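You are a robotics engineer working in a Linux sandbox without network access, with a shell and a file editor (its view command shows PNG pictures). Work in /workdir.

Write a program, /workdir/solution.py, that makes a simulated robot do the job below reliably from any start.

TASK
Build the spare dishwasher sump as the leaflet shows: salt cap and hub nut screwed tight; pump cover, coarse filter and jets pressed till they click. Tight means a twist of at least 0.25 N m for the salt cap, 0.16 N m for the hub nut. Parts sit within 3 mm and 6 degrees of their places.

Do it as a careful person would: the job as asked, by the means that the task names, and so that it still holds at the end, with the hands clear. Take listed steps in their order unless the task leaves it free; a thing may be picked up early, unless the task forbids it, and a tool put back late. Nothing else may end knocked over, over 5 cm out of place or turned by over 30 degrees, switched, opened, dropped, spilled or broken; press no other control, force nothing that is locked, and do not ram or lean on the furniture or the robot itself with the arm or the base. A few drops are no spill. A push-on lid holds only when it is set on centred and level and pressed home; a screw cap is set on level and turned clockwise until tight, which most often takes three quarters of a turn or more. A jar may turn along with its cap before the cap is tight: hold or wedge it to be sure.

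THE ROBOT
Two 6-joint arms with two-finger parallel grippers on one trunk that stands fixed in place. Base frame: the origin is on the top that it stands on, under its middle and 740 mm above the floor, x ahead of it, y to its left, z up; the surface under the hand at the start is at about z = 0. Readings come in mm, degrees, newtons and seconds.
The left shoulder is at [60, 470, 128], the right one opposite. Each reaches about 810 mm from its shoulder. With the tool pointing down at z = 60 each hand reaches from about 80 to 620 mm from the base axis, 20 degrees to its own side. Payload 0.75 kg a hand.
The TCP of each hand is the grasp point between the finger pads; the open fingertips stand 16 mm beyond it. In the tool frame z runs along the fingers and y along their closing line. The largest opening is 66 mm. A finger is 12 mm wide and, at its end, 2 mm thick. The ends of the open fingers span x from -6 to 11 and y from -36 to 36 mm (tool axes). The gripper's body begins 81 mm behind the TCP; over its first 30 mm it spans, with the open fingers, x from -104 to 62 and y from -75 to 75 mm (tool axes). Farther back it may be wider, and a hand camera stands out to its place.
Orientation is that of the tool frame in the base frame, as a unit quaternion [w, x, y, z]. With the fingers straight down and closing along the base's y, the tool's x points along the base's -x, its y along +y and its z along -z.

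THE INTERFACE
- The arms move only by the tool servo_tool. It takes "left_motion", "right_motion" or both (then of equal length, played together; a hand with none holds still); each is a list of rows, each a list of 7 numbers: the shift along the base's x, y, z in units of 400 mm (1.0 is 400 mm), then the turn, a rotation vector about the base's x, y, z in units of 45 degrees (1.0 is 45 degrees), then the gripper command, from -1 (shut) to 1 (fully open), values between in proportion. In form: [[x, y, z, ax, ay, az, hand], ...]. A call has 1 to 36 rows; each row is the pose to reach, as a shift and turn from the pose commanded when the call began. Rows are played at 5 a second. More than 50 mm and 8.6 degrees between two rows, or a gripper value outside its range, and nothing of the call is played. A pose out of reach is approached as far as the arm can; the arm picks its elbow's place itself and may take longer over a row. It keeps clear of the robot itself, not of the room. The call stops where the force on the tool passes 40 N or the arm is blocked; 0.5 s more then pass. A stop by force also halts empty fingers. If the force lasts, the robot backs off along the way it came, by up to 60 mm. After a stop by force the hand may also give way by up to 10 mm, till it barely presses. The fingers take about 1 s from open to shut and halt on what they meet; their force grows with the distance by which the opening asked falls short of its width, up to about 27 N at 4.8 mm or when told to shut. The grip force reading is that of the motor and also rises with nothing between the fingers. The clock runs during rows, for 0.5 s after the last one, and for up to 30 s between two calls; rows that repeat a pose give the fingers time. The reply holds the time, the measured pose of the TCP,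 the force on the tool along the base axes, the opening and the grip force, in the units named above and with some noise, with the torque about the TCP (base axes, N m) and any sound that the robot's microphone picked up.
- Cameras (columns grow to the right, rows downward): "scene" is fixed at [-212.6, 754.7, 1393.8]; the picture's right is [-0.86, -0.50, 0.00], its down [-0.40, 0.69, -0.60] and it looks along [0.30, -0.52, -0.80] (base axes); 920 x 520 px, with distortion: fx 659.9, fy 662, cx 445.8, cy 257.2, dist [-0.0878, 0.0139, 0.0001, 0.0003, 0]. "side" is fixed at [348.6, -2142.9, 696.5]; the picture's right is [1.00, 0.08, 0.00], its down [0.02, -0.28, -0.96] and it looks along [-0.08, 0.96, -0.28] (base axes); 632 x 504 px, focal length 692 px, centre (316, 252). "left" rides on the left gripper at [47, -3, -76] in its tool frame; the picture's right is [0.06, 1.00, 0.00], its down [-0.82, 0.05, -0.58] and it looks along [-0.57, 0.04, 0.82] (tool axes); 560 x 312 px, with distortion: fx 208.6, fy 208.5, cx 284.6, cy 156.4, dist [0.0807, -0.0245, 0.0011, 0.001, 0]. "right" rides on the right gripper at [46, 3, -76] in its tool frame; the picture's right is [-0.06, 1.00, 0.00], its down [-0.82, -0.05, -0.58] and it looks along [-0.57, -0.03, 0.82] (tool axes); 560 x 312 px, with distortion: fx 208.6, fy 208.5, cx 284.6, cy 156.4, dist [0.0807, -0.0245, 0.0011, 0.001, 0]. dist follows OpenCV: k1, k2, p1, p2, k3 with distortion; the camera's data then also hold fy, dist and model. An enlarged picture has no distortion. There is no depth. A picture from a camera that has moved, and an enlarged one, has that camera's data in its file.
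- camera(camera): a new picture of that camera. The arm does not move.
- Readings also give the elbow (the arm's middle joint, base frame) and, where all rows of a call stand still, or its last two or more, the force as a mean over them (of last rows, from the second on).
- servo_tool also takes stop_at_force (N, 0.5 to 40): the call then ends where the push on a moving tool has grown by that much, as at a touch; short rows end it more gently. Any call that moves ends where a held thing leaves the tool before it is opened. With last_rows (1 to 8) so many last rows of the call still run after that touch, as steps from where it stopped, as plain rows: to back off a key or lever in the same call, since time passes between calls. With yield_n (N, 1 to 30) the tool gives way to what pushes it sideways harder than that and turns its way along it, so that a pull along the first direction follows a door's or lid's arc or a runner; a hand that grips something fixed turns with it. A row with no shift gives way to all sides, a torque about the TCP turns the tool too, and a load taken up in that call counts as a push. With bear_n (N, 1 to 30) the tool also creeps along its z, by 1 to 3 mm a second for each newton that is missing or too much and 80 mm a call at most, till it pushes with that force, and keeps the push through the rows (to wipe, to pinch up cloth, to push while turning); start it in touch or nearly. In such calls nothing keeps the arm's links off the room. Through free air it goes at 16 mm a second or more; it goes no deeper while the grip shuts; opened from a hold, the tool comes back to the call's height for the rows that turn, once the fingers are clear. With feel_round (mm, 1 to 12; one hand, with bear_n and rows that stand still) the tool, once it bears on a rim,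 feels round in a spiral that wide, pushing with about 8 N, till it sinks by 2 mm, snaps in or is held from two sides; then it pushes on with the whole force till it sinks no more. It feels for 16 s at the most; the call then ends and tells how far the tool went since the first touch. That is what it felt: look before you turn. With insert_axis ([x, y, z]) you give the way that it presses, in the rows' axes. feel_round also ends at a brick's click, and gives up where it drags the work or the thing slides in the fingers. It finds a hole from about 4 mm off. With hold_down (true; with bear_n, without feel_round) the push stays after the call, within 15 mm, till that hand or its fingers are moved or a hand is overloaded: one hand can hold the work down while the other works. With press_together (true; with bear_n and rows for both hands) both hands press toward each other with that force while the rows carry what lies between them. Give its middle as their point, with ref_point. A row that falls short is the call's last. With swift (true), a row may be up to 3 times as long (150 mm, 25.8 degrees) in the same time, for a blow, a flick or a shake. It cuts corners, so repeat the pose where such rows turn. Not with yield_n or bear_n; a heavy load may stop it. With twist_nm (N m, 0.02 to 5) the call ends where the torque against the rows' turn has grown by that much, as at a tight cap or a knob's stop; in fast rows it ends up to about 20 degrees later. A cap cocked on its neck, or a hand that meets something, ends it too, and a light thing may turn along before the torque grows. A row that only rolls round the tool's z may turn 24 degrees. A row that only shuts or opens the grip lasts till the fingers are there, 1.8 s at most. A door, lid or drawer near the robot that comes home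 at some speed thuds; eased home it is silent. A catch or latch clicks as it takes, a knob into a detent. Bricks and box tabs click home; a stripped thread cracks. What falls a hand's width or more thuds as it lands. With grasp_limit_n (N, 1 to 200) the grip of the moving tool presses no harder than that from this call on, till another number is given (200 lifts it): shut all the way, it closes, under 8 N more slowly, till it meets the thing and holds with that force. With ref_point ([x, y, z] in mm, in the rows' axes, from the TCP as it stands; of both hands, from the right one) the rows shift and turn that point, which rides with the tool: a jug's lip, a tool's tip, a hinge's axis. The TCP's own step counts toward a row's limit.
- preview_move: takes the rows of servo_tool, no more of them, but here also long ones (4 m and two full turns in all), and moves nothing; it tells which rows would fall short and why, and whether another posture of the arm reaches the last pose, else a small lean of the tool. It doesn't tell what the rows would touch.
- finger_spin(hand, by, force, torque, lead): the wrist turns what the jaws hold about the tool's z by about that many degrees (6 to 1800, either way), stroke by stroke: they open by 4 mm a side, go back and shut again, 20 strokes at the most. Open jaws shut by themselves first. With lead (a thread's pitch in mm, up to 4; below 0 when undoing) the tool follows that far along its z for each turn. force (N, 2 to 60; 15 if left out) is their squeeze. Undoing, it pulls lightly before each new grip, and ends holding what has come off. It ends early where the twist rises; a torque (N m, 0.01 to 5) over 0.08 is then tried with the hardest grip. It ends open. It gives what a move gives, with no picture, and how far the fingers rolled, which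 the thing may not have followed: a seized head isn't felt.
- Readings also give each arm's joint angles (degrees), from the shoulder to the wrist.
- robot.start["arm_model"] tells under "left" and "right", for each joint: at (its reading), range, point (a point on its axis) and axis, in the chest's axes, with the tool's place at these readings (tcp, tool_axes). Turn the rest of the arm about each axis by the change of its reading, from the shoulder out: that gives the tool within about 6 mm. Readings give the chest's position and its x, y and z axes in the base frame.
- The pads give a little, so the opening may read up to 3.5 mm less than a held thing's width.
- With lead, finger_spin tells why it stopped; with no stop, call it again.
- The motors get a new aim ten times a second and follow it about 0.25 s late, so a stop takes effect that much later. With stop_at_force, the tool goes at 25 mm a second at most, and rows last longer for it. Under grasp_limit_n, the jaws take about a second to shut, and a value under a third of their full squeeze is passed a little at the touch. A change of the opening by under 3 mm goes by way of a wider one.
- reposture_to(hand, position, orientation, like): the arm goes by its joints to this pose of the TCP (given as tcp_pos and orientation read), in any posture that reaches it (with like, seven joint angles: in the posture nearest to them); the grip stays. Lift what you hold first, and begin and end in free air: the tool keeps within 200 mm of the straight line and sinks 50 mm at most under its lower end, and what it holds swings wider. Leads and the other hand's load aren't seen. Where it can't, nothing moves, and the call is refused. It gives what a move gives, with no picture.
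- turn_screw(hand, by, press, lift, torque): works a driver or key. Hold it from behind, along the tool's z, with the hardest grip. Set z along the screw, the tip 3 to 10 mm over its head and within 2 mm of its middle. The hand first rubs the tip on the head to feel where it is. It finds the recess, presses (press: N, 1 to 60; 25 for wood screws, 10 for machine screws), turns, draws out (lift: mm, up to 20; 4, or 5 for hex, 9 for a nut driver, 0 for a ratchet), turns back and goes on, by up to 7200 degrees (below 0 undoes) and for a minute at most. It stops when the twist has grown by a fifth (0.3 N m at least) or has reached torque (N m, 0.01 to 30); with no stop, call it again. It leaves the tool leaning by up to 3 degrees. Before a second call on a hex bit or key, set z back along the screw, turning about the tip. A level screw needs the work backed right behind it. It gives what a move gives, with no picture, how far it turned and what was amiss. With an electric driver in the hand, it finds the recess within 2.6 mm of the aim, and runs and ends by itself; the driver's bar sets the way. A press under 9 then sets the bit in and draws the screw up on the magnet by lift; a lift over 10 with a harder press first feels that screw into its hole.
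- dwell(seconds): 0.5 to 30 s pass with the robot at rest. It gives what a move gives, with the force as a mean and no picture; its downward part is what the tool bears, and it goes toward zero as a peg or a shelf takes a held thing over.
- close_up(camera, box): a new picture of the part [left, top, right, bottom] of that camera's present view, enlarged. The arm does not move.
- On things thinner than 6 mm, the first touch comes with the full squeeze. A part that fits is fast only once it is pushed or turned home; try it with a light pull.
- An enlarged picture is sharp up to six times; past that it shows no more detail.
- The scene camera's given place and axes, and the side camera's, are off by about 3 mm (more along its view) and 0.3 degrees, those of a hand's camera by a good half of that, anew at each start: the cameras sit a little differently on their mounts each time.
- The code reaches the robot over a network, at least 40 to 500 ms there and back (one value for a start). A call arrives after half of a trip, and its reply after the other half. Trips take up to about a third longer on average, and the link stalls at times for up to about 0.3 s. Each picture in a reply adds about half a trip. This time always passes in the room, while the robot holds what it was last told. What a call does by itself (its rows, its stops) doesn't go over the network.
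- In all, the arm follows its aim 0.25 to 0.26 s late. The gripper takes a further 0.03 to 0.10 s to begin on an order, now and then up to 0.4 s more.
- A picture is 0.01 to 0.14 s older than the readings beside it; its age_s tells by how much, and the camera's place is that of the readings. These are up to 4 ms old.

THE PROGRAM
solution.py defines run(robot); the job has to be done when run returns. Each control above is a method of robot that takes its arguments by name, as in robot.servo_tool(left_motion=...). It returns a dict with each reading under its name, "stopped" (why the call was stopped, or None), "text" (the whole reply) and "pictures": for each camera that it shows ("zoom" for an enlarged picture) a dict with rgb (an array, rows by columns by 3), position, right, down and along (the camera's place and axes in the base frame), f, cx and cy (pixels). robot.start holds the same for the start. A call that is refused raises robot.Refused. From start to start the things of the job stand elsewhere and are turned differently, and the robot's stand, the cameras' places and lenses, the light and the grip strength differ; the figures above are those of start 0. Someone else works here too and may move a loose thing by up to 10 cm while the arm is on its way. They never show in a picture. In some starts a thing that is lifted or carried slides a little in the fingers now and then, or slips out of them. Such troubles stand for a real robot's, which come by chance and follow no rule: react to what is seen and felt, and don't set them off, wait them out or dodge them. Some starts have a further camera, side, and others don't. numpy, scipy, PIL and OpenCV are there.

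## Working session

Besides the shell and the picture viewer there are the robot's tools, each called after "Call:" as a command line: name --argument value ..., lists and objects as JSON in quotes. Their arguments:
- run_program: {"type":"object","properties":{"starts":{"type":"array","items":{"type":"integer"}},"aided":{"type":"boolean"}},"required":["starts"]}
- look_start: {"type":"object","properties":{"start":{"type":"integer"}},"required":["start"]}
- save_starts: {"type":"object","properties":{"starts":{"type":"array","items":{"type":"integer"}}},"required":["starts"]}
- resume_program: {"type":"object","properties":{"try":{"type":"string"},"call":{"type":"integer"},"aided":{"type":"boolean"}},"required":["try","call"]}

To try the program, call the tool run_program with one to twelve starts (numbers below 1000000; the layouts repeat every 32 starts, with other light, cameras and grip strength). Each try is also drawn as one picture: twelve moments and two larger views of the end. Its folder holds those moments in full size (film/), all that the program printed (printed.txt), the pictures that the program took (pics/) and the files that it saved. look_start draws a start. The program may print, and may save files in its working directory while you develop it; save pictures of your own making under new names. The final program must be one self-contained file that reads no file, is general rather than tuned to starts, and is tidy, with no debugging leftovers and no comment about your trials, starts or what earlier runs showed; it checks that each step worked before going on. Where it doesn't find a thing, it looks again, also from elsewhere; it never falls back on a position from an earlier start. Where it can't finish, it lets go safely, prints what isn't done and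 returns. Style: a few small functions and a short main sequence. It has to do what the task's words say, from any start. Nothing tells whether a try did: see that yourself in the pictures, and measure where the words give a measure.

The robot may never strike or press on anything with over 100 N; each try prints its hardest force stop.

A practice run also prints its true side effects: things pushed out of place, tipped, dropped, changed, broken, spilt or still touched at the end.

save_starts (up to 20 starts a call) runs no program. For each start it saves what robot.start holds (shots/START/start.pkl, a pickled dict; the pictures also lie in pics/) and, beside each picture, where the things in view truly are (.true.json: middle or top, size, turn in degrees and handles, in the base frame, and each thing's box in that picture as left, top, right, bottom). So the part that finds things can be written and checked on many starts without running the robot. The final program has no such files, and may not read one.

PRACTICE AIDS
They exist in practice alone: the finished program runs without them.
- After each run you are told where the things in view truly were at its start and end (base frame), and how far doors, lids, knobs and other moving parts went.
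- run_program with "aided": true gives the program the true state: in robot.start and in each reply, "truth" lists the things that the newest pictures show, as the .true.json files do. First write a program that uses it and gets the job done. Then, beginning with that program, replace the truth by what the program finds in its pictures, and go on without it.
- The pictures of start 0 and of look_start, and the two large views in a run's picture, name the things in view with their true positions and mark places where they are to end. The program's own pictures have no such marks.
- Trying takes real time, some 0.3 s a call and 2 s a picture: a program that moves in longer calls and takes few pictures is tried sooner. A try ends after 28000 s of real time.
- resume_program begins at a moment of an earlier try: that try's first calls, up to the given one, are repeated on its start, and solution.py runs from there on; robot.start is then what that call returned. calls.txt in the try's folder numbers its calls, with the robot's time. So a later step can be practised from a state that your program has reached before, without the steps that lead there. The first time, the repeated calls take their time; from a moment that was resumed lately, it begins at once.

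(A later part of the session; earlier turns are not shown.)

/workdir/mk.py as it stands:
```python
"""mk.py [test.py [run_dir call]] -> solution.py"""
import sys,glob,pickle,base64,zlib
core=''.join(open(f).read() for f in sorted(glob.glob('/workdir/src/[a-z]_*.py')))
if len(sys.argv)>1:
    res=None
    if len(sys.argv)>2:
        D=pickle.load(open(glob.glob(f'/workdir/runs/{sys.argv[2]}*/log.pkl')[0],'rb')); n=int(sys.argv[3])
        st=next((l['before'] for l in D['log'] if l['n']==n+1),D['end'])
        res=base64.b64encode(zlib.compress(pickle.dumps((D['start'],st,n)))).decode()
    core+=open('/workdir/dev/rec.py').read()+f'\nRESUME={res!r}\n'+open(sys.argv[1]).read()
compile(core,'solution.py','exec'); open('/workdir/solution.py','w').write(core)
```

```bash
cd /workdir && wc -l src/*.py tests/*.py dev/*.py mk.py && cat src/a_vision.py
```

```text
  233 src/a_vision.py
   96 src/b_models.py
  154 src/c_arm.py
  124 src/d_look.py
   87 src/e_move.py
  157 src/f_hand.py
   28 tests/plant.py
   33 tests/shapes.py
   34 tests/t1.py
   24 tests/t2.py
   86 dev/ba.py
    7 dev/ed.py
    6 dev/fits.py
   26 dev/geo.py
   17 dev/kin.py
   38 dev/lib.py
   38 dev/mock.py
   16 dev/plot.py
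   52 dev/rec.py
   18 dev/rz.py
   12 dev/steps.py
   11 mk.py
 1297 total
"""Builds the spare dishwasher sump as its leaflet shows. Lengths are in mm, angles in degrees."""
import functools
import itertools

import cv2
import numpy as np
from numpy.linalg import inv, norm
from scipy.spatial import ConvexHull
from scipy.spatial.transform import Rotation


class Trouble(Exception):
    """A step that could not be done."""


# ---------------------------------------------------------------- poses and shapes

def pose(x=0, y=0, z=0, rx=0, ry=0, rz=0):
    """The 4 x 4 pose of a shift and a rotation vector."""
    matrix = np.eye(4)
    matrix[:3, :3] = cv2.Rodrigues(np.radians([rx, ry, rz]))[0]
    matrix[:3, 3] = x, y, z
    return matrix


def between(a, b):
    """The shift and the rotation vector that take pose a to pose b."""
    return np.r_[b[:3, 3] - a[:3, 3], Rotation.from_matrix(b[:3, :3] @ a[:3, :3].T).as_rotvec(degrees=True)]


def carry(poses, points):
    """The points as moved by one pose, or by each of several."""
    return points @ np.swapaxes(poses[..., :3, :3], -1, -2) + poses[..., None, :3, 3]


def raised(place, height):
    return pose(0, 0, height) @ place


def downward(point, yaw, lean=0):
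    """A tool pose with the fingers down; a lean tips them toward the side of the hand's camera."""
    return pose(*point, 0, 0, yaw) @ pose(ry=180 + lean)


def line(start, end, sign=0, count=12):
    """Edge samples as rows of point, direction and sign (1: darker to the left, -1: lighter, 0: either)."""
    start, end = np.array(start, float), np.array(end, float)
    points = np.linspace(start, end, 2 * count + 1)[1::2]
    return np.c_[points, np.tile((end - start) / norm(end - start), (count, 1)), np.full(count, sign)]


def circle(x, y, z, radius, sign=0):
    count = int(16 + 1.5 * radius)
    way = np.exp(2j * np.pi * np.arange(count) / count)
    return np.c_[x + radius * way.real, y + radius * way.imag, np.full(count, z),
                 -way.imag, way.real, np.zeros(count), np.full(count, sign)]


def border(corners, z, sign=0, count=12):
    return np.vstack([line((*a, z), (*b, z), sign, count) for a, b in zip(corners, corners[1:] + corners[:1])])


def rectangle(x0, x1, y0, y1):
    return [(x1, y0), (x1, y1), (x0, y1), (x0, y0)]


def prism(corners, z0, z1):
    return [(x, y, z) for x, y in corners for z in (z0, z1)]


class Shape:
    """Upright rings (bore, radius, bottom, top, x, y) and convex blocks, less holes (x, y, radius)."""

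    def __init__(self, *rings, blocks=(), holes=(), edges=None):
        self.rings = [(*ring, 0, 0)[:6] for ring in rings]
        self.blocks = [np.unique(ConvexHull(block).equations.round(5), axis=0) for block in blocks]
        self.holes, self.edges = holes, edges
        corners = [p for block in blocks for p in block]
        corners += [(x + s * r, y + s * r, z) for _, r, *zs, x, y in self.rings for s in (-1, 1) for z in zs]
        self.low, self.high = np.min(corners, 0), np.max(corners, 0)
        self.cloud = np.vstack([np.linspace(a, b, 9) for block in blocks for a, b in itertools.combinations(block, 2)]
                               + [circle(x, y, z, r)[::2, :3] for _, r, *zs, x, y in self.rings for z in zs])

    def gap(self, points):
        """About how far the points lie outside the shape (negative: inside)."""
        gaps = [(points @ planes[:, :3].T + planes[:, 3]).max(-1) for planes in self.blocks]
        for bore, radius, bottom, top, x, y in self.rings:
            out, z = np.hypot(points[..., 0] - x, points[..., 1] - y), points[..., 2]
            gaps.append(np.max([(bore or -radius) - out, out - radius, bottom - z, z - top], 0))
        return np.max([np.min(gaps, 0), *(r - np.hypot(points[..., 0] - x, points[..., 1] - y) for x, y, r in self.holes)], 0)

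    def hides(self, points, eye, margin):
        """Which of the points lie behind the shape, seen from the eye."""
        way = (eye - points) / norm(eye - points, axis=1)[:, None]
        ends = (np.array([self.low - 2, self.high + 2])[:, None] - points) / (way + 1e-9)
        enter = np.maximum(ends.min(0).max(1), 0)
        leave = np.minimum(ends.max(0).min(1), norm(eye - points, axis=1) - 35)
        hit = leave > enter
        along = enter[hit, None] + (leave - enter)[hit, None] * np.linspace(0.05, 1, 50) ** 2
        hit[hit] = (self.gap(points[hit, None] + along[..., None] * way[hit, None]) < margin).any(1)
        return hit

    def outline(self, eye):
        """The edge samples that can be seen from the eye."""
        rows = [self.edges(eye)] if self.edges else []
        for bore, radius, bottom, top, x, y in self.rings:
            rows += [circle(x, y, z, r) for r in (bore, radius) if r for z in (bottom, top - (0.6 if r == bore else 0.3))]
            sight = complex(eye[0] - x, eye[1] - y)
            for side in (1, -1) if abs(sight) > radius and top - bottom > 4 else ():
                rim = complex(x, y) + radius * np.exp(1j * (np.angle(sight) + side * np.arccos(radius / abs(sight))))
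                rows.append(line((rim.real, rim.imag, bottom), (rim.real, rim.imag, top), 0, int(top - bottom) // 3))
        rows = np.vstack(rows)
        return rows[~self.hides(rows[:, :3], eye, -0.05)]


# ---------------------------------------------------------------- pictures

class View:
    """One picture with its camera. Pixels are complex numbers: column + 1j * row."""

    def __init__(self, picture):
        self.pose = np.eye(4)
        self.pose[:3] = np.c_[picture["right"], picture["down"], picture["along"], picture["position"]]
        self.focal = picture["f"], picture.get("fy", picture["f"])
        self.centre = complex(picture["cx"] - 0.5, picture["cy"] - 0.5)
        self.lens = picture.get("dist", np.zeros(5))
        self.rgb = cv2.GaussianBlur(picture["rgb"].astype(np.float32), (0, 0), 0.7)

    def project(self, points):
        """The pixels of points that are given in the camera's frame."""
        k1, k2, p1, p2 = self.lens[:4]
        x, y = np.moveaxis(points[..., :2] / np.maximum(points[..., 2:], 1e-3), -1, 0)
        r = np.minimum(x * x + y * y, 3)
        gain = 1 + k1 * r + k2 * r * r + 2 * p1 * y + 2 * p2 * x
        return self.focal[0] * (x * gain + p2 * r) + 1j * self.focal[1] * (y * gain + p1 * r) + self.centre

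    def shows(self, pixels):
        height, width = self.rgb.shape[:2]
        return (abs(pixels.real - width / 2) < width / 2 - 4) & (abs(pixels.imag - height / 2) < height / 2 - 4)

    def read(self, image, pixels):
        rows, columns = (np.clip(np.rint(p), 0, n - 1).astype(int) for p, n in zip((pixels.imag, pixels.real), image.shape))
        return image[rows, columns]

    def trace(self, outline, poses):
        """The pixels of edge samples, and the unit normals there."""
        pixels = self.project(carry(poses, outline[:, :3]))
        step = self.project(carry(poses, outline[:, :3] + 0.1 * outline[:, 3:6])) - pixels
        return pixels, 1j * step / (abs(step) + 1e-12)

    def scorer(self, blur):
        """A function that rates, from -1 to 1, how well the picture's edges run along an outline at given poses."""
        dy, dx = np.gradient(cv2.GaussianBlur(self.rgb, (0, 0), blur), axis=(0, 1))
        slope, stripe, faint = (dx + 1j * dy).mean(2), ((dx + 1j * dy) ** 2).mean(2), 3 / blur
        slope, stripe = slope / (abs(slope) + faint), stripe / (abs(stripe) + faint ** 2)

        def score(outline, poses):
            pixels, normals = self.trace(outline, poses)
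            sign = outline[:, 6]
            match = np.where(sign, sign * self.read(slope, pixels) / (normals + 1e-9),
                             self.read(stripe, pixels) * normals.conj() ** 2)
            return (match.real * self.shows(pixels)).mean(-1)
        return score

    def edges_near(self, pixels, normals, signs, reach):
        """How far along each normal the clearest edge lies, and whether there is one."""
        steps = np.arange(-np.ceil(reach) - 1, np.ceil(reach) + 1.1, 0.5)
        probes = (pixels[:, None] + normals[:, None] * steps).astype(np.complex64)
        colours = cv2.remap(self.rgb, probes.real.copy(), probes.imag.copy(), cv2.INTER_LINEAR, None, cv2.BORDER_REPLICATE)
        change, steps = colours[:, 2:] - colours[:, :-2], steps[1:-1]
        strength = np.where(signs[:, None], signs[:, None] * change.mean(2), norm(change, axis=2) / 3 ** 0.5)
        best = np.clip((strength * np.exp(-(steps / reach) ** 2)).argmax(1), 1, len(steps) - 2)
        before, peak, after = (strength[np.arange(len(best)), best + k] for k in (-1, 0, 1))
        offset = steps[best] + 0.25 * np.clip((before - after) / (before - 2 * peak + after - 1e-9), -2, 2)
        return offset, np.clip(peak / 4 - 0.4, 0, 1) * (peak >= np.maximum(before, after) - 0.3) * self.shows(pixels)


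def fit(view, outline_at, place, size):
    """Fits a shape to a picture.

    place(z) is the shape's pose in the camera's frame, where the unknowns z are normal with unit spread;
    outline_at(z) gives its visible edges. Returns z, the root of its covariance, and how well it fits (up to 1).
    """
    random = np.random.default_rng(0)
    z, outline = np.zeros(size), outline_at(np.zeros(size))
    scale = view.focal[0] / norm(place(z)[:3, 3])
    blur, slack = np.clip(0.7 * scale, 1.5, 5), max(1.5, 0.4 * scale)
    if len(outline) < 12:
        return z, np.eye(size), 0
    score = view.scorer(blur)
    tries = np.vstack([z, random.normal(size=(500, size)) * random.uniform(0.2, 1.4, (500, 1))])
    for width in 0.4, 0.25, 0.15, 0.1, 0.06, 0:
        scores = score(outline, np.array([place(t) for t in tries])) - 0.002 * (tries ** 2).sum(1)
        best = tries[np.argsort(-scores)[:12]]
        tries = np.vstack([best, best.repeat(15, 0) + width * random.normal(size=(180, size))])
    z = best[0]
    for reach in np.array([3.5, 2.5, 1.5, 1, 1]) * slack:
        outline = outline_at(z)
        if len(outline) < 12:
            return z, np.eye(size), 0
        pixels, normals = view.trace(outline, place(z))
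        offset, found = view.edges_near(pixels, normals, outline[:, 6], reach)
        moved = view.project(carry(np.array([place(t) for t in z + 1e-3 * np.eye(size)]), outline[:, :3]))
        slopes = ((moved - pixels) * normals.conj()).real / 1e-3
        step = np.zeros(size)
        for _ in range(5):
            weight = found / (1 + ((offset - step @ slopes) / (0.4 * reach)) ** 2) / (0.5 * slack) ** 2
            spread = inv(np.eye(size) + (slopes * weight) @ slopes.T)
            step = spread @ ((slopes * weight) @ offset - z)
        z = z + step
    return z, np.linalg.cholesky(spread), view.scorer(0.6 * slack)(outline, place(z))


class Camera:
    """A camera of the robot. Its views carry the best known pose."""

    def __init__(self, robot, name):
        self.robot, self.name, self.whole = robot, name, View(robot.start["pictures"][name])

    def eye(self):
        return self.whole.pose

    def shoot(self, points=None):
        """A new picture: the whole one, or the part that holds the given points, enlarged."""
        if points is None:
            return View(self.robot.camera(camera=self.name)["pictures"][self.name])
        pixels = self.whole.project(carry(inv(self.eye()), points))
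        size = np.array(self.whole.rgb.shape[1::-1])
        corners = np.clip(np.c_[pixels.real, pixels.imag], 0, size)
        half = size * np.clip((np.ptp(corners, axis=0) / size).max(), 1 / 6, 0.95) / 2
        middle = np.clip((corners.min(0) + corners.max(0)) / 2, half, size - half)
        box = np.r_[middle - half, middle + half].tolist()
        return View(self.robot.close_up(camera=self.name, box=box)["pictures"]["zoom"])
```

```bash
cd /workdir && cat src/b_models.py
```

```text
# ---------------------------------------------------------------- the parts

PUMP, FILTER, NECK = (-46, -75), (-20, 85), (44, -95)      # on the base, from its spindle
PEGS = -120, -85, -50, 50, 85, 120                          # along the spray arm
BLADE = [(11, -135), (17, 0), (11, 135), (-11, 135), (-17, 0), (-11, -135)]

# Colours, relative to the table's: the ranges of hue, saturation and value.
ANY = -99, 999
WHITE, GREY, DARK = (ANY, (0, 0.28), (0.95, 9)), (ANY, (0, 0.35), ANY), (ANY, (0, 0.35), (0, 0.82))
RED, ORANGE, YELLOW = ((-20, 10), (0.25, 1), ANY), ((8, 33), (0.35, 1), ANY), ((32, 60), (0.28, 1), ANY)
GREEN, BLUE = ((115, 175), (0.28, 1), ANY), ((198, 240), (0.35, 1), ANY)


def deck_edges(eye):
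    """The base's dark rim, its two wells and its label."""
    outer = border(rectangle(-85, 85, -145, 145), 42, 1, 24)
    foot, top = (border(rectangle(-79, 79, -139, 139), z, -1, 24) for z in (40, 42))
    far = [np.cross(rows[:, 3:6], eye - rows[:, :3])[:, 2] > 0 for rows in (outer, foot)]
    return np.vstack([outer[far[0]], foot[far[1]], top[~far[1]], circle(*PUMP, 40, 21.5, 1),
                      circle(*FILTER, 40, 26.8, 1), border(rectangle(44, 70, 45, 105), 40, -1, 6)])


class Thing:
    """A part. It lies on the table or rides on a carrier: the base, the spray arm or a hand.

    Its colour shows on the circle face (radius, height). It is gripped where it is hold[0] wide, with the
    fingertips at the height hold[1].
    """

    def __init__(self, name, shape, colour=None, face=(1, 0), hold=None, twist=0, place=None):
        self.name, self.shape, self.colour, self.hold, self.twist = name, shape, colour, hold, twist
        self.face = circle(0, 0, face[1], face[0])[::3, :3]
        self.round = not shape.blocks
        self.carrier, self.local, self.fitted = None, place, hold is None

    @property
    def pose(self):
        return self.carrier.pose @ self.local if self.carrier else self.local

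    def put(self, place, carrier=None):
        self.carrier, self.local = carrier, inv(carrier.pose) @ place if carrier else place


def kit():
    """The base and its parts, the large ones first."""
    base = Shape((0, 15, 40, 81.8), (0, 7, 40, 118.8), (0, 5, 40, 131.8), (18, 22.3, 40, 61.8, *NECK), edges=deck_edges,
                 blocks=[prism(rectangle(-85, 85, -145, 145), 0, 40)], holes=[(*PUMP, 21.5), (*FILTER, 26.8)])
    spray = Shape((8, 22, 0, 17), *[(0, 4, 14, 24, 0, y) for y in PEGS], blocks=[prism(BLADE, 0, 14)],
                  edges=lambda eye: np.vstack([border(BLADE, z) for z in (0, 14)]))
    jet = Shape((1.4, 8, 0, 16))
    return [
        Thing("base", base, DARK, (11, 70)),
        Thing("spray arm", spray, GREY, (15, 17), (44, 4)),
        Thing("flat sieve", Shape((27, 52, 0, 1.5), (27, 30, 0, 16)), GREY, (42, 1.5), (60, 5)),
        Thing("salt cap", Shape((0, 28, 0, 18.7), (0, 26.4, 0, 20.3)), GREEN, (16, 20), (56, 6), 0.25),
        Thing("salt seal", Shape((22.8, 28, 0, 8)), RED, (25.5, 7), (56, 2)),
        Thing("pump cover", Shape((0, 20.5, 0, 8), (0, 25, 8, 11.2), (0, 11, 11, 25.6), (0, 9.2, 11, 27.3)), YELLOW, (18, 11), (22, 14)),
        Thing("fine filter", Shape((22.3, 26, 3, 50), (0, 26, 0, 3.6)), WHITE, (24, 49), (52, 36)),
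        Thing("coarse filter", Shape((0, 21.5, 0, 46), (16, 26, 46, 49), (16, 20, 49, 64)), DARK, (18, 60), (40, 52)),
        Thing("pump impeller", Shape((3.5, 18, 0, 2), (3.5, 7.5, 0, 28)), WHITE, (5.5, 28), (15, 19)),
        Thing("hub nut", Shape((0, 16, 0, 18.2), (0, 13.9, 0, 20.3)), DARK, (9, 20), (32, 6), 0.16),
        Thing("thrust ring", Shape((7.6, 16, 0, 9)), YELLOW, (12, 9), (32, 2)),
        Thing("hub washer", Shape((7.5, 14, 0, 8)), WHITE, (11, 8), (28, 2)),
        *[Thing("blue jet", jet, BLUE, (4.5, 15), (16, 5)) for _ in range(4)],
        *[Thing("orange jet", jet, ORANGE, (4.5, 15), (16, 5)) for _ in range(2)]]


def keep_out():
    """The zones that the hands stay out of: the robot's own stands, the leaflet and the neighbouring kit."""
    leaflet = [(x, y, z) for x, z in ((497, 0), (643, 260), (700, 0)) for y in (-305, 115)]
    zones = [Shape((0, 108, 0, 20, 60, y), (0, 80, 0, 300, 60, y)) for y in (-470, 470)]
    zones += [Shape((0, 55, 0, 700)), Shape(blocks=[leaflet]), Shape(blocks=[prism(rectangle(200, 285, 268, 340), 0, 105)]),
              Shape(blocks=[prism(rectangle(260, 460, 310, 700), 0, 150)])]
    return [Thing("zone", shape, place=np.eye(4)) for shape in zones]


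HAND = Shape(blocks=[prism(rectangle(-20, 20, -80, 80), -105, -76), prism(rectangle(20, 64, -22, 22), -95, -68),
                     prism(rectangle(-116, 40, -26, 26), -145, -95)])


@functools.cache
def fingers(gap):
    """The fingers, that far apart, in the tool frame."""
    blade = (16, -2.2, 8, 2), (-24, -9, 20, 16), (-76, -31, 32, 28)
    slide = (-49, -20, 28, 42), (-76, -31, 32, 46)
    return Shape(blocks=[[(x, side * (gap / 2 + y), z) for z, *xs, thick in sections for x in xs for y in (0, thick)]
                         for side in (-1, 1) for sections in (blade, slide)])


def finger_edges(gap):
    """The fingers' outline as the hand's camera sees it."""
    corners = (13.5, 6.1, -6.1), (8, 0.3, 15.9), (8, 0, 15.9), (-2.2, 0, 15.9), (-9, 0, -24.1)
    return np.vstack([line(*[(x, side * (gap / 2 + y), z) for x, y, z in corners[first:first + 2]], side, count)
                      for side in (-1, 1) for first, count in ((0, 10), (2, 8), (3, 16))])
```

```bash
cd /workdir && cat src/c_arm.py src/d_look.py
```

```text
# ---------------------------------------------------------------- the arms

class Linkage:
    """The kinematics of one arm."""

    def __init__(self, start, side):
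        model, chest, rest = start["arm_model"][side], pose(*start["chest position"]), np.eye(4)
        self.used = [i for i, axis in enumerate(model["axis"]) if any(axis)]
        self.zero, self.limits, axes, points = (np.array(model[key])[self.used] for key in ("at", "range", "axis", "point"))
        self.axes, self.points = axes / norm(axes, axis=1)[:, None], carry(chest, points)
        rest[:3] = np.c_[Rotation.from_matrix(np.transpose(model["tool_axes"])).as_matrix(), model["tcp"]]
        self.rest = chest @ rest

    def frames(self, joints):
        frames = [np.eye(4)]
        for turn, point in zip(self.axes * (joints - self.zero)[:, None], self.points):
            step = pose(0, 0, 0, *turn)
            step[:3, 3] = point - step[:3, :3] @ point
            frames.append(frames[-1] @ step)
        return frames[1:]

    def tool(self, joints):
        return self.frames(joints)[-1] @ self.rest

    def jacobian(self, joints):
        frames = np.array(self.frames(joints))
        axes = np.einsum("nij,nj->ni", frames[:, :3, :3], self.axes)
        levers = (frames[-1] @ self.rest)[:3, 3] - carry(frames, self.points[:, None])[:, 0]
        return np.c_[np.radians(np.cross(axes, levers)), axes].T

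    def solve(self, target, joints):
        """The joint angles near the given ones that put the tool at the target, or None."""
        for _ in range(30):
            miss = between(self.tool(joints), target)
            if norm(miss) < 0.002:
                return joints
            step = np.linalg.solve(self.jacobian(joints), miss)
            joints = joints + step / max(1, abs(step[:5]).max() / 20)
        return None


class Arm(Camera):
    """One arm with its gripper and its camera. Poses are true ones: the readings, corrected by what was seen."""

    # The errors of the readings: of the arm's stand, of its joints, and of the camera's mount.
    DOUBT = np.array([12, 12, 3, 0.2, 0.2, 0.8, 1.2, 0.4, 0.4, 3.5, 3.5, 3.5, 2, 2, 2.5, 0.2, 0.2, 0.2])
    DRIFT = np.array([0.1, 0.1, 0.1, 0, 0, 0, 0.02, 0.02, 0.02, 0.06, 0.06, 0.06, 0, 0, 0, 0, 0, 0])

    def __init__(self, robot, side):
        super().__init__(robot, side)
        self.linkage = Linkage(robot.start, side)
        self.shoulder = self.linkage.points[1]
        self.joints = np.array(robot.start[side + "_joint angles"])[self.linkage.used]
        self.error, self.doubt, self.opening = np.zeros(18), np.diag(self.DOUBT), 66
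        self.heard, self.drags = "", [4]
        self.note(robot.start)
        self.mount = inv(self.linkage.tool(self.joints)) @ self.whole.pose

    def note(self, reply):
        reading = pose(*reply[self.name + "_tcp_pos"])
        reading[:3, :3] = Rotation.from_quat(np.roll(reply[self.name + "_orientation"], -1)).as_matrix()
        joints = self.linkage.solve(reading, np.array(reply[self.name + "_joint angles"])[self.linkage.used])
        self.joints = self.joints if joints is None else joints
        self.gap, self.force = reply[self.name + "_finger_gap"], np.array(reply[self.name + "_force"])
        self.reply, self.heard = reply, self.heard + str(reply.get("heard") or "")

    def tool(self, joints, error=None):
        error = self.error if error is None else error
        return pose(*error[:6]) @ self.linkage.tool(joints + error[6:12])

    @property
    def pose(self):
        return self.tool(self.joints)

    @property
    def shape(self):
        return fingers(round(self.gap))

    @property
    def push(self):
        """How hard the tool bears down, beyond what friction reads as while it sinks freely."""
        return self.force[2] - np.percentile(self.drags[-8:], 65)

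    def eye(self, error=None):
        error = self.error if error is None else error
        return self.tool(self.joints, error) @ pose(*error[12:]) @ self.mount

    def shoot(self, points=None):
        view = super().shoot(points)
        self.joints = self.linkage.solve(view.pose @ inv(self.mount), self.joints)
        view.pose = self.eye()
        return view

    def learn(self, view, outline_at, place, more=0):
        """Corrects the readings by a shape in the newest view, whose pose has so many more unknowns; returns those.

        place(errors, unknowns) is the shape's pose in the camera's frame, and outline_at(...) its visible edges.
        """
        doubt = np.linalg.cholesky(self.doubt @ self.doubt.T + np.diag(self.DRIFT ** 2))
        z, rest, quality = fit(view, lambda z: outline_at(self.error + doubt @ z[:18], z[18:]),
                               lambda z: place(self.error + doubt @ z[:18], z[18:]), 18 + more)
        if quality < 0.4:
            return None
        self.error, self.doubt = self.error + doubt @ z[:18], doubt @ rest[:18, :18]
        view.pose = self.eye()
        return z[18:]

    def joints_for(self, target, near=None, limited=True):
        """The joint readings for a true tool pose, or None where it is out of reach."""
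        offsets, (low, high) = self.error[6:12], self.linkage.limits.T
        joints = self.linkage.solve(inv(pose(*self.error[:6])) @ target, (self.joints if near is None else near) + offsets)
        if joints is None:
            return None
        joints = (joints - offsets + 180) % 360 - 180
        return joints if not limited or ((joints > low + 6) & (joints < high - 6)).all() else None

    def play(self, path, **options):
        """Plays rows of joint readings, as shifts and turns from where the tool stands."""
        start = self.linkage.tool(self.joints)
        rows = [[*between(start, self.linkage.tool(q)) / [400, 400, 400, 45, 45, 45], self.opening / 33 - 1] for q in path]
        self.note(self.robot.servo_tool(**{self.name + "_motion": np.array(rows).tolist()}, **options))

    def way(self, start, end, step):
        """The poses along a straight line; the tool turns the way its joints allow."""
        ends = [self.joints_for(p, limited=False) for p in (start, end)]
        if ends[1] is None:
            raise Trouble(f"the {self.name} hand cannot reach {end[:3, 3].round()}")
        ends[0] = self.joints if ends[0] is None else ends[0]
        swept = [self.tool(q) for q in np.linspace(*ends, 9)]
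        turn = 8 * max(norm(between(a, b)[3:]) for a, b in zip(swept, swept[1:]))
        count = int(max(norm(between(start, end)[:3]) / step, turn / 6.5)) + 1
        points = np.linspace(start[:, 3], end[:, 3], count + 1)
        return [np.c_[self.tool(q)[:, :3], point] for q, point in zip(np.linspace(*ends, count + 1), points)][1:]

    def go(self, target, step=35):
        """Moves the tool in a straight line."""
        start, path = self.pose, [self.joints]
        way = self.way(start, target, step)
        for waypoint in way[:30]:
            joints = self.joints_for(waypoint, path[-1], limited=False)
            path.append(path[-1] if joints is None else joints)
        self.play(path[1:] + path[-1:])
        if self.reply["stopped"] or "out of reach" in self.reply["text"]:
            raise Trouble(f"the {self.name} hand was stopped on its way to {target[:3, 3].round()}")
        if (start - self.pose)[2, 3] > 2:
            self.drags.append(self.force[2])
        if len(way) > 30:
            self.go(target, step)

    def grip(self, opening, **options):
        self.opening = float(np.clip(opening, 0, 66))
        self.play([self.joints] * 2, **options)


# ---------------------------------------------------------------- finding and measuring things

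class Bench:
    """The robot and all that it knows of the things in front of it."""

    def __init__(self, robot):
        self.robot, self.scene = robot, Camera(robot, "scene")
        self.arms = [Arm(robot, "right"), Arm(robot, "left")]
        self.things = kit() + keep_out()
        self.base, self.wrong = self.things[0], []

    def named(self, name):
        return [thing for thing in self.things if thing.name == name]

    def others(self, *without):
        return [other for other in self.things + self.arms if other not in without and other.pose is not None]

    def visible(self, thing, place, view, eye):
        """The edges of the thing, at that place, that nothing hides in a view from the eye."""
        rows = thing.shape.outline((inv(place) @ eye)[:3, 3])
        rows = rows[view.shows(view.project(carry(inv(eye) @ place, rows[:, :3])))]
        for other in self.others(thing, *self.named("zone")):
            frame = inv(other.pose) @ (view.pose @ inv(eye) if other in self.arms else np.eye(4))
            margin = -0.7 if other is thing.carrier else 1.5
            rows = rows[~other.shape.hides(carry(frame @ place, rows[:, :3]), (frame @ eye)[:3, 3], margin)]
        return rows

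    def measure(self, thing, view, guess, spread, frame=None):
        """The thing's pose near the guess, and how well it fits.

        The spread is that of shifts and turns in the given frame, or in the thing's own.
        """
        frame = guess if frame is None else frame
        spread, rest = np.diag(spread)[:, np.array(spread) > 0], inv(frame) @ guess
        seen = inv(view.pose) @ frame
        z, _, quality = fit(view, lambda z: self.visible(thing, frame @ pose(*spread @ z) @ rest, view, view.pose),
                            lambda z: seen @ pose(*spread @ z) @ rest, spread.shape[1])
        return frame @ pose(*spread @ z) @ rest, quality

    def calibrate(self, arm, view, slide=0.0):
        """Corrects the arm's readings by the base in its newest view, and the base's pose if it may have slid that far."""
        def base_at(z):
            return self.base.pose @ pose(*z[:2] * slide, rz=z[2] * slide / 3)

        z = arm.learn(view, lambda error, z: self.visible(self.base, base_at(z), view, arm.eye(error)),
                      lambda error, z: inv(arm.eye(error)) @ base_at(z), 3)
        if z is not None:
            self.base.put(base_at(z))
        return z is not None

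    def search(self, thing, view):
        """The places where the view shows things like this one, standing on the table or on the base, with their fit."""
        spots = np.mgrid[30:660:3, -520:400:3, 0:1].reshape(3, -1).T.astype(float)
        if self.base.pose is not None and thing is not self.base:
            spots[self.base.shape.gap(carry(inv(self.base.pose), spots + [0, 0, 30])) < 0, 2] = 40
        places = np.tile(np.eye(4), (len(spots), 1, 1))
        places[:, :3, 3] = spots
        camera = inv(view.pose)
        middles = view.project(carry(camera, spots))
        places, middles = places[view.shows(middles)], middles[view.shows(middles)]
        if not len(places):
            return []
        table = np.median(view.read(view.rgb, middles), 0)
        places = places[coloured(thing, view, camera @ places, table) > 0.5]
        outline, score = thing.shape.outline(np.array([0, 0, 1e4])), view.scorer(2 * view.focal[0] / norm(view.pose[:3, 3] - spots.mean(0)) + 0.5)
        core = outline if thing.round else outline[norm(outline[:, :2], axis=1) < 23]
        places = best_places(score, core, camera, places, 300)
        if not thing.round:
            turns = np.array([pose(rz=yaw) for yaw in range(0, 360, 3)])
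            places = best_places(score, outline[::len(outline) // 150 + 1], camera, (places[:, None] @ turns).reshape(-1, 4, 4), 300)
        for other in self.things:
            if other.fitted and other.pose is not None:
                places = places[other.shape.gap(carry(inv(other.pose), places[:, :3, 3] + [0, 0, 5])) > 2]
        found = []
        for _ in range(3 + len(self.named(thing.name))):
            if len(places):
                place, quality = self.measure(thing, view, places[0], (2.5, 2.5, 0, 0, 0, 0 if thing.round else 2))
                if quality > 0.35 and coloured(thing, view, camera @ place, table) > 0.5:
                    found.append((quality, place))
                places = places[norm(places[:, :3, 3] - place[:3, 3], axis=1) > 6 + thing.shape.high[0]]
        return sorted(found, key=lambda sighting: -sighting[0])

    def overviews(self):
        """Enlarged pictures of the table from the scene camera."""
        return [self.scene.shoot(np.array(prism(rectangle(60, 580, y - 150, y + 150), 0, 40))) for y in (-80, -320, 140)]

    def survey(self, views):
        """Notes where the loose parts seem to lie: the clearest sightings first, and one part at each place."""
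        loose = [thing for thing in self.things if thing.pose is None]
        kinds = {thing.name: thing for thing in loose}.values()
        sightings = [(*found, thing.name) for thing in kinds for view in views for found in self.search(thing, view)]
        for _, place, name in sorted(sightings, key=lambda sighting: -sighting[0]):
            free = [thing for thing in loose if thing.name == name and thing.pose is None]
            if free and all(norm((place - wrong)[:3, 3]) > 5 for wrong in self.wrong) and not any(overlap(free[0], place, other) for other in self.others(*self.arms, self.base)):
                free[0].put(place)


def clearance(shape, place, other):
    """About how far a shape at that place lies from another thing."""
    relative = inv(other.pose) @ place
    rough = other.shape.gap(carry(relative, (shape.low + shape.high)[None] / 2))[0] - norm(shape.high - shape.low) / 2
    if rough > 25:
        return rough
    return min(other.shape.gap(carry(relative, shape.cloud)).min(), shape.gap(carry(inv(relative), other.shape.cloud)).min())


def overlap(thing, place, other):
    return (norm((place - other.pose)[:2, 3]) < max(thing.shape.high[0], other.shape.high[0])
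            or clearance(thing.shape, place, other) < -2)


def coloured(thing, view, poses, table):
    """The share of the thing's face, at these poses in the camera's frame, that has its colour."""
    hsv = cv2.cvtColor(view.rgb / np.float32(table + 1), cv2.COLOR_RGB2HSV)
    hsv[..., 0] = (hsv[..., 0] + 60) % 360 - 60
    low, high = np.transpose(thing.colour)
    return view.read(((hsv >= low) & (hsv <= high)).all(2), view.project(carry(poses, thing.face))).mean(-1)


def best_places(score, outline, camera, places, count):
    scores = [score(outline, camera @ chunk) for chunk in np.array_split(places, len(places) // 1000 + 1)]
    return places[np.argsort(-np.concatenate(scores))[:count]]
```

```bash
cd /workdir && cat src/e_move.py src/f_hand.py tests/t2.py
```

```text
# ---------------------------------------------------------------- getting about

def surroundings(bench, arm, tool, gap, without=()):
    """How far the hand at that pose, its fingers and what they hold lie from each thing near by."""
    load = [thing for thing in bench.things if thing.carrier is arm]
    movers = [(HAND, tool), (fingers(round(gap)), tool)] + [(thing.shape, tool @ thing.local) for thing in load]
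    return np.array([99] + [clearance(shape, place, other) for shape, place in movers
                            for other in bench.others(*bench.arms, *load, *without)])


def awkwardness(bench, arm, tool, rise, gap, without=()):
    """A cost for coming down to a pose from that far above: crowded places and a stretched arm cost more."""
    joints = [arm.joints_for(raised(tool, height)) for height in (0, rise)]
    if any(q is None for q in joints):
        return np.inf
    room = np.min([surroundings(bench, arm, raised(tool, height), gap, without) for height in (0, rise / 3, rise)], 0)
    strain = max(0, 45 - joints[1][2]) ** 2 / 20 + max(0, joints[0][2] - 140) ** 2 / 20 + abs(joints[0][5]) / 100
    return (np.maximum(0, 14 - room) ** 3).sum() / 100 + strain


def travel(bench, arm, target):
    """Takes the hand up, across and down to the target, as low as keeps it clear of everything."""
    def room(tool):
        return surroundings(bench, arm, tool, arm.gap).min()

    def above(place, height):
        place = raised(place, height - place[2, 3])
        inward = (arm.shoulder - place[:3, 3]) * [1, 1, 0]
        choices = (pose(*share * inward) @ place for share in np.arange(0, 0.3, 0.03))
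        return next((p for p in choices if (q := arm.joints_for(p)) is not None and q[2] > 25), None)

    needed = min(26, room(arm.pose) - 2, room(target) - 2)
    for height in np.arange(max(arm.pose[2, 3], target[2, 3]), 340, 15):
        stops = [arm.pose, above(arm.pose, height), above(target, height), target]
        if all(p is not None and arm.joints_for(p) is not None for p in stops):
            legs = (p for a, b in zip(stops, stops[1:]) for p in arm.way(a, b, 15))
            if all(room(p) > needed for p in legs):
                for stop in stops[1:]:
                    if norm(between(arm.pose, stop)) > 3:
                        arm.go(stop)
                return
    raise Trouble(f"the {arm.name} hand has no free way to {target[:3, 3].round()}")


def park(bench, *arms):
    for arm in arms:
        rest = downward(arm.shoulder * [1, 0.9, 0] + [230, 0, 270], 0)
        if norm(between(arm.pose, rest)) > 25:
            travel(bench, arm, rest)


def lower(arm, target, lead, force=4.5):
    """Lets the tool down to the target in small steps, until it is there, bears that force or hears a snap.

    It is lined up until it is lead mm above the target, and then left to follow what guides it.
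    """
    arm.heard = ""
    for call in range(70):
        height = (arm.pose - target)[2, 3]
        if height < 0.6 or "snap" in arm.heard:
            break
        lined_up = norm(between(arm.pose, target) * [1, 1, 0, 0.5, 0.5, 0.3]) < 0.6 or call > 16
        if height > lead:
            arm.go(raised(target, max(0, height - np.clip(height - lead - 4, 2.5 if lined_up else 0, 9))))
        else:
            arm.go(raised(arm.pose, -min(3, height)))
        if arm.push > force and height - (arm.pose - target)[2, 3] < 1.5:
            break


def tune(bench, arm):
    """Finds the errors of the arm's readings: from its fingers, and from the base as seen in several postures."""
    middle = bench.base.pose[:3, 3]
    inward = (arm.shoulder - middle) * [1, 1, 0]
    reach = norm(inward)
    facing = np.degrees(np.arctan2(-inward[1], -inward[0]))
    seen = 0
    for out, height, yaw, lean in (440, 230, 0, 0), (470, 200, 70, 0), (470, 200, -70, 0), (380, 170, 0, -15):
        spot = middle + inward * max(1 - out / reach, out < 400 and 0.3) + [0, 0, height]
        travel(bench, arm, downward(spot, facing + yaw, lean))
        view = arm.shoot()
        arm.learn(view, lambda *_: finger_edges(arm.gap), lambda error, _: inv(pose(*error[12:]) @ arm.mount))
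        seen += bench.calibrate(arm, view)
    if seen < 3:
        raise Trouble(f"the {arm.name} hand's camera does not see the base")


# ---------------------------------------------------------------- handling one part

def box(part, place, margin=8):
    """The corners of a box round the part at that place."""
    low, high = part.shape.low - margin, part.shape.high + margin
    return carry(place, np.array(prism(rectangle(low[0], high[0], low[1], high[1]), 0, high[2] - margin)))


def grasp(part, lean):
    """The tool's pose in the frame of the gripped part. A part that is screwed on lies on the tool's axis."""
    return pose(0, 0, part.hold[1] + 6, 0, 0, 0 if part.round else 90) @ pose(ry=180 + lean) @ pose(-0.5 if part.twist else -2.8, 0, -10)


def best_turn(bench, arm, part, place, tool, rise):
    """The cost and the part's pose for the handiest way round that the tool can stand at the part."""
    turned = [place @ pose(rz=yaw) for yaw in range(0, 360, 15 if part.round else 180)]
    costs = [awkwardness(bench, arm, p @ tool, rise, min(part.hold[0] + 14, 66), [part]) for p in turned]
    return min(costs), turned[int(np.argmin(costs))]


def plan(bench, part, seat, rise, arms):
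    """The cost, the arm and the lean for taking the part to its seat in one go."""
    options = []
    for lean in (0,) if part.twist else (0, 12, 24, -12, -24):
        for arm in arms:
            cost = best_turn(bench, arm, part, part.pose, grasp(part, lean), 60)[0]
            if cost < np.inf:
                options.append((cost + best_turn(bench, arm, part, seat, grasp(part, lean), rise)[0] + abs(lean) / 3, arm, lean))
        if options and min(option[0] for option in options) < 30:
            break
    return min(options, key=lambda option: option[0], default=(np.inf, None, 0))


def holds(arm, part):
    return abs(arm.gap - part.hold[0] + 1.3) < 2.5


def pick(bench, arm, part, lean):
    """Looks at the part from close above, grips it and lifts it."""
    tool = grasp(part, lean)
    part.put(best_turn(bench, arm, part, part.pose, tool, 60)[1])
    park(bench, *(other for other in bench.arms if other is not arm))
    arm.grip(66)
    travel(bench, arm, raised(part.pose @ tool, 55))
    view = arm.shoot(box(part, part.pose, 16))
    place, quality = bench.measure(part, view, part.pose, (4, 4, 0.5, 0, 0, 0 if part.round else 2))
    if quality < 0.4:
        bench.wrong.append(part.pose)
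        raise Trouble(f"the {part.name} is not where it was")
    part.put(raised(place, (part.pose - place)[2, 3]))
    arm.grip(part.hold[0] + 14)
    arm.go(raised(part.pose @ tool, part.shape.high[2] - part.hold[1] + 15))
    lower(arm, part.pose @ tool, part.shape.high[2] - part.hold[1] - 4)
    if (arm.pose - part.pose @ tool)[2, 3] < 3:
        arm.grip(0)
    if not holds(arm, part):
        raise Trouble(f"the {part.name} is not in the fingers")
    part.put(part.pose, arm)
    part.local[1, 3] = 0
    arm.go(raised(arm.pose, 35))


def check_hold(bench, arm, part, view):
    """Measures how the part lies in the fingers, where it may have slid."""
    if not holds(arm, part):
        raise Trouble(f"the {part.name} has slipped out")
    fits = [bench.measure(part, view, part.pose, spread, arm.pose) for spread in ((1.5, 0.4, 1, 0.4, 1, 0.4), (4, 0.5, 4, 0.5, 6, 1))]
    place, quality = fits[1] if fits[1][1] > fits[0][1] + 0.07 else fits[0]
    say('hold', part.name, between(part.local, inv(arm.pose) @ place), [round(float(f[1]), 2) for f in fits])
    part.put(place, arm)


def look_at_seat(bench, arm, part, step):
    """Brings the hand's readings, the base, the spray arm and the held part up to date."""
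    view = arm.shoot()
    if not bench.calibrate(arm, view, 1.5):
        raise Trouble("the base is not where it was")
    if step.carrier is not bench.base:
        check_spray_arm(bench, view, 3)
    view = arm.shoot(np.vstack([box(part, part.pose), box(part, raised(step.seat, step.lead))]))
    if step.carrier is bench.base:
        bench.calibrate(arm, view, 0.3)
    else:
        check_spray_arm(bench, view, 0.5)
    check_hold(bench, arm, part, view)


def check_spray_arm(bench, view, turn):
    spray = bench.named("spray arm")[0]
    place, quality = bench.measure(spray, view, spray.pose, (0.5, 0.5, 0.5, 0.2, 0.2, turn))
    say('spray', between(spray.pose, place), quality)
    if quality > 0.35:
        spray.put(place, bench.base)


def insert(bench, arm, part, step):
    """Brings the held part over its seat, lines it up by sight and lets it down until it bears on something."""
    turn = inv(step.seat) @ best_turn(bench, arm, part, step.seat, inv(part.local), step.lead + 20)[1]
    travel(bench, arm, raised(step.seat @ turn @ inv(part.local), step.lead + 22))
    look_at_seat(bench, arm, part, step)
    target = step.seat @ turn @ inv(part.local)
    lower(arm, raised(target, -6), step.lead + 6)
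    if step.clicks and "snap" not in arm.heard and (arm.pose - target)[2, 3] < 5:
        lower(arm, raised(target, -6), 99, 22)
    say('seated', part.name, between(target, arm.pose), arm.push, arm.heard)


def let_go(arm, part):
    """Eases off without pulling, opens the fingers and draws them up."""
    for _ in range(10):
        if arm.push > 6:
            arm.go(raised(arm.pose, 2))
    arm.grip(part.hold[0] + 9)
    arm.go(raised(arm.pose, 50), 10)


def screw(bench, arm, part):
    for _ in range(4):
        arm.note(bench.robot.finger_spin(hand=arm.name, by=360, force=20, torque=1.4 * part.twist, lead=2))
        say('spin', (inv(bench.base.pose) @ arm.pose)[:3, 3], arm.force, [l for l in arm.reply['text'].split('\n') if not l.startswith(('left','right_','chest','clock'))])
        if 'tight' in arm.reply['text'] or 'twist' in arm.reply['text']: break


def set_down(bench, arm, part):
    """Stands the held part on the freest spot of the table that both hands reach."""
    spots = [pose(x, y) for x in range(130, 260, 20) for y in range(-40, 41, 20)]
    spot = max(spots, key=lambda p: min(clearance(part.shape, p, other) for other in bench.others(part, *bench.arms)))
    spot = best_turn(bench, arm, part, spot, inv(part.local), 30)[1]
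    travel(bench, arm, raised(spot @ inv(part.local), 25))
    lower(arm, raised(spot @ inv(part.local), -10), 30)
    part.put(raised(part.pose, -part.pose[2, 3]))
    let_go(arm, part)


class Step:
    """A part's seat on its carrier. On its way down the part first meets something lead mm above it."""

    def __init__(self, part, carrier, place, lead, clicks=False):
        self.part, self.carrier, self.place, self.lead, self.clicks = part, carrier, pose(*place), lead, clicks

    @property
    def seat(self):
        return self.carrier.pose @ self.place


def leaflet(bench):
    """The steps in their order."""
    base, spray = bench.base, bench.named("spray arm")[0]
    steps = [Step(bench.named(name)[0], base, *rest) for name, *rest in (
        ("pump impeller", (*PUMP, 10), 20), ("pump cover", (*PUMP, 32), 8, True), ("fine filter", (*FILTER, 10), 30),
        ("flat sieve", (*FILTER, 40), 20), ("coarse filter", (*FILTER, 14), 46, True), ("salt seal", (*NECK, 40), 22),
        ("salt cap", (*NECK, 48), 14), ("thrust ring", (0, 0, 82), 50), ("spray arm", (0, 0, 91), 41),
        ("hub washer", (0, 0, 108), 24), ("hub nut", (0, 0, 116), 16))]
    orange, blue = bench.named("orange jet"), bench.named("blue jet")
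    return steps + [Step(jet, spray, (0, y, 14), 10, True) for jet, y in zip([orange[0], *blue, orange[1]], PEGS)]
def prepare(b):
    park(b,*b.arms)
    views=b.overviews()
    b.base.put(max((f for v in views for f in b.search(b.base,v)),key=lambda f:f[0])[1])
    b.survey(views)
    for a in b.arms[::-1]: tune(b,a); say(a.error); park(b,a)
def do(b,step):
    part=step.part
    cost,arm,lean=plan(b,part,step.seat,step.lead+22,b.arms)
    if cost==np.inf:
        cost,arm,lean=plan(b,part,pose(200,0),30,b.arms); say('RELAY',cost,arm.name,lean); pick(b,arm,part,lean); set_down(b,arm,part)
        cost,arm,lean=plan(b,part,step.seat,step.lead+22,b.arms)
    say('PLAN',part.name,cost,arm.name,lean)
    pick(b,arm,part,lean); say('gap',arm.gap)
    insert(b,arm,part,step)
    if part.twist: screw(b,arm,part)
    yaw=between(step.seat,part.pose)[5]; part.put(step.seat@pose(rz=0 if part.round else round(yaw/180)*180),step.carrier); let_go(arm,part); part.fitted=True
    v=arm.shoot(box(part,step.seat)); P,q=b.measure(part,v,part.pose,(1,1,3,2,2,0 if part.round else 2)); say('check',between(part.pose,P),q,arm.heard)
def test(b):
    if not RESUME: prepare(b)
    say('READY')
    for step in leaflet(b):
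        if not step.part.fitted: do(b,step)
    park(b,*b.arms)
```

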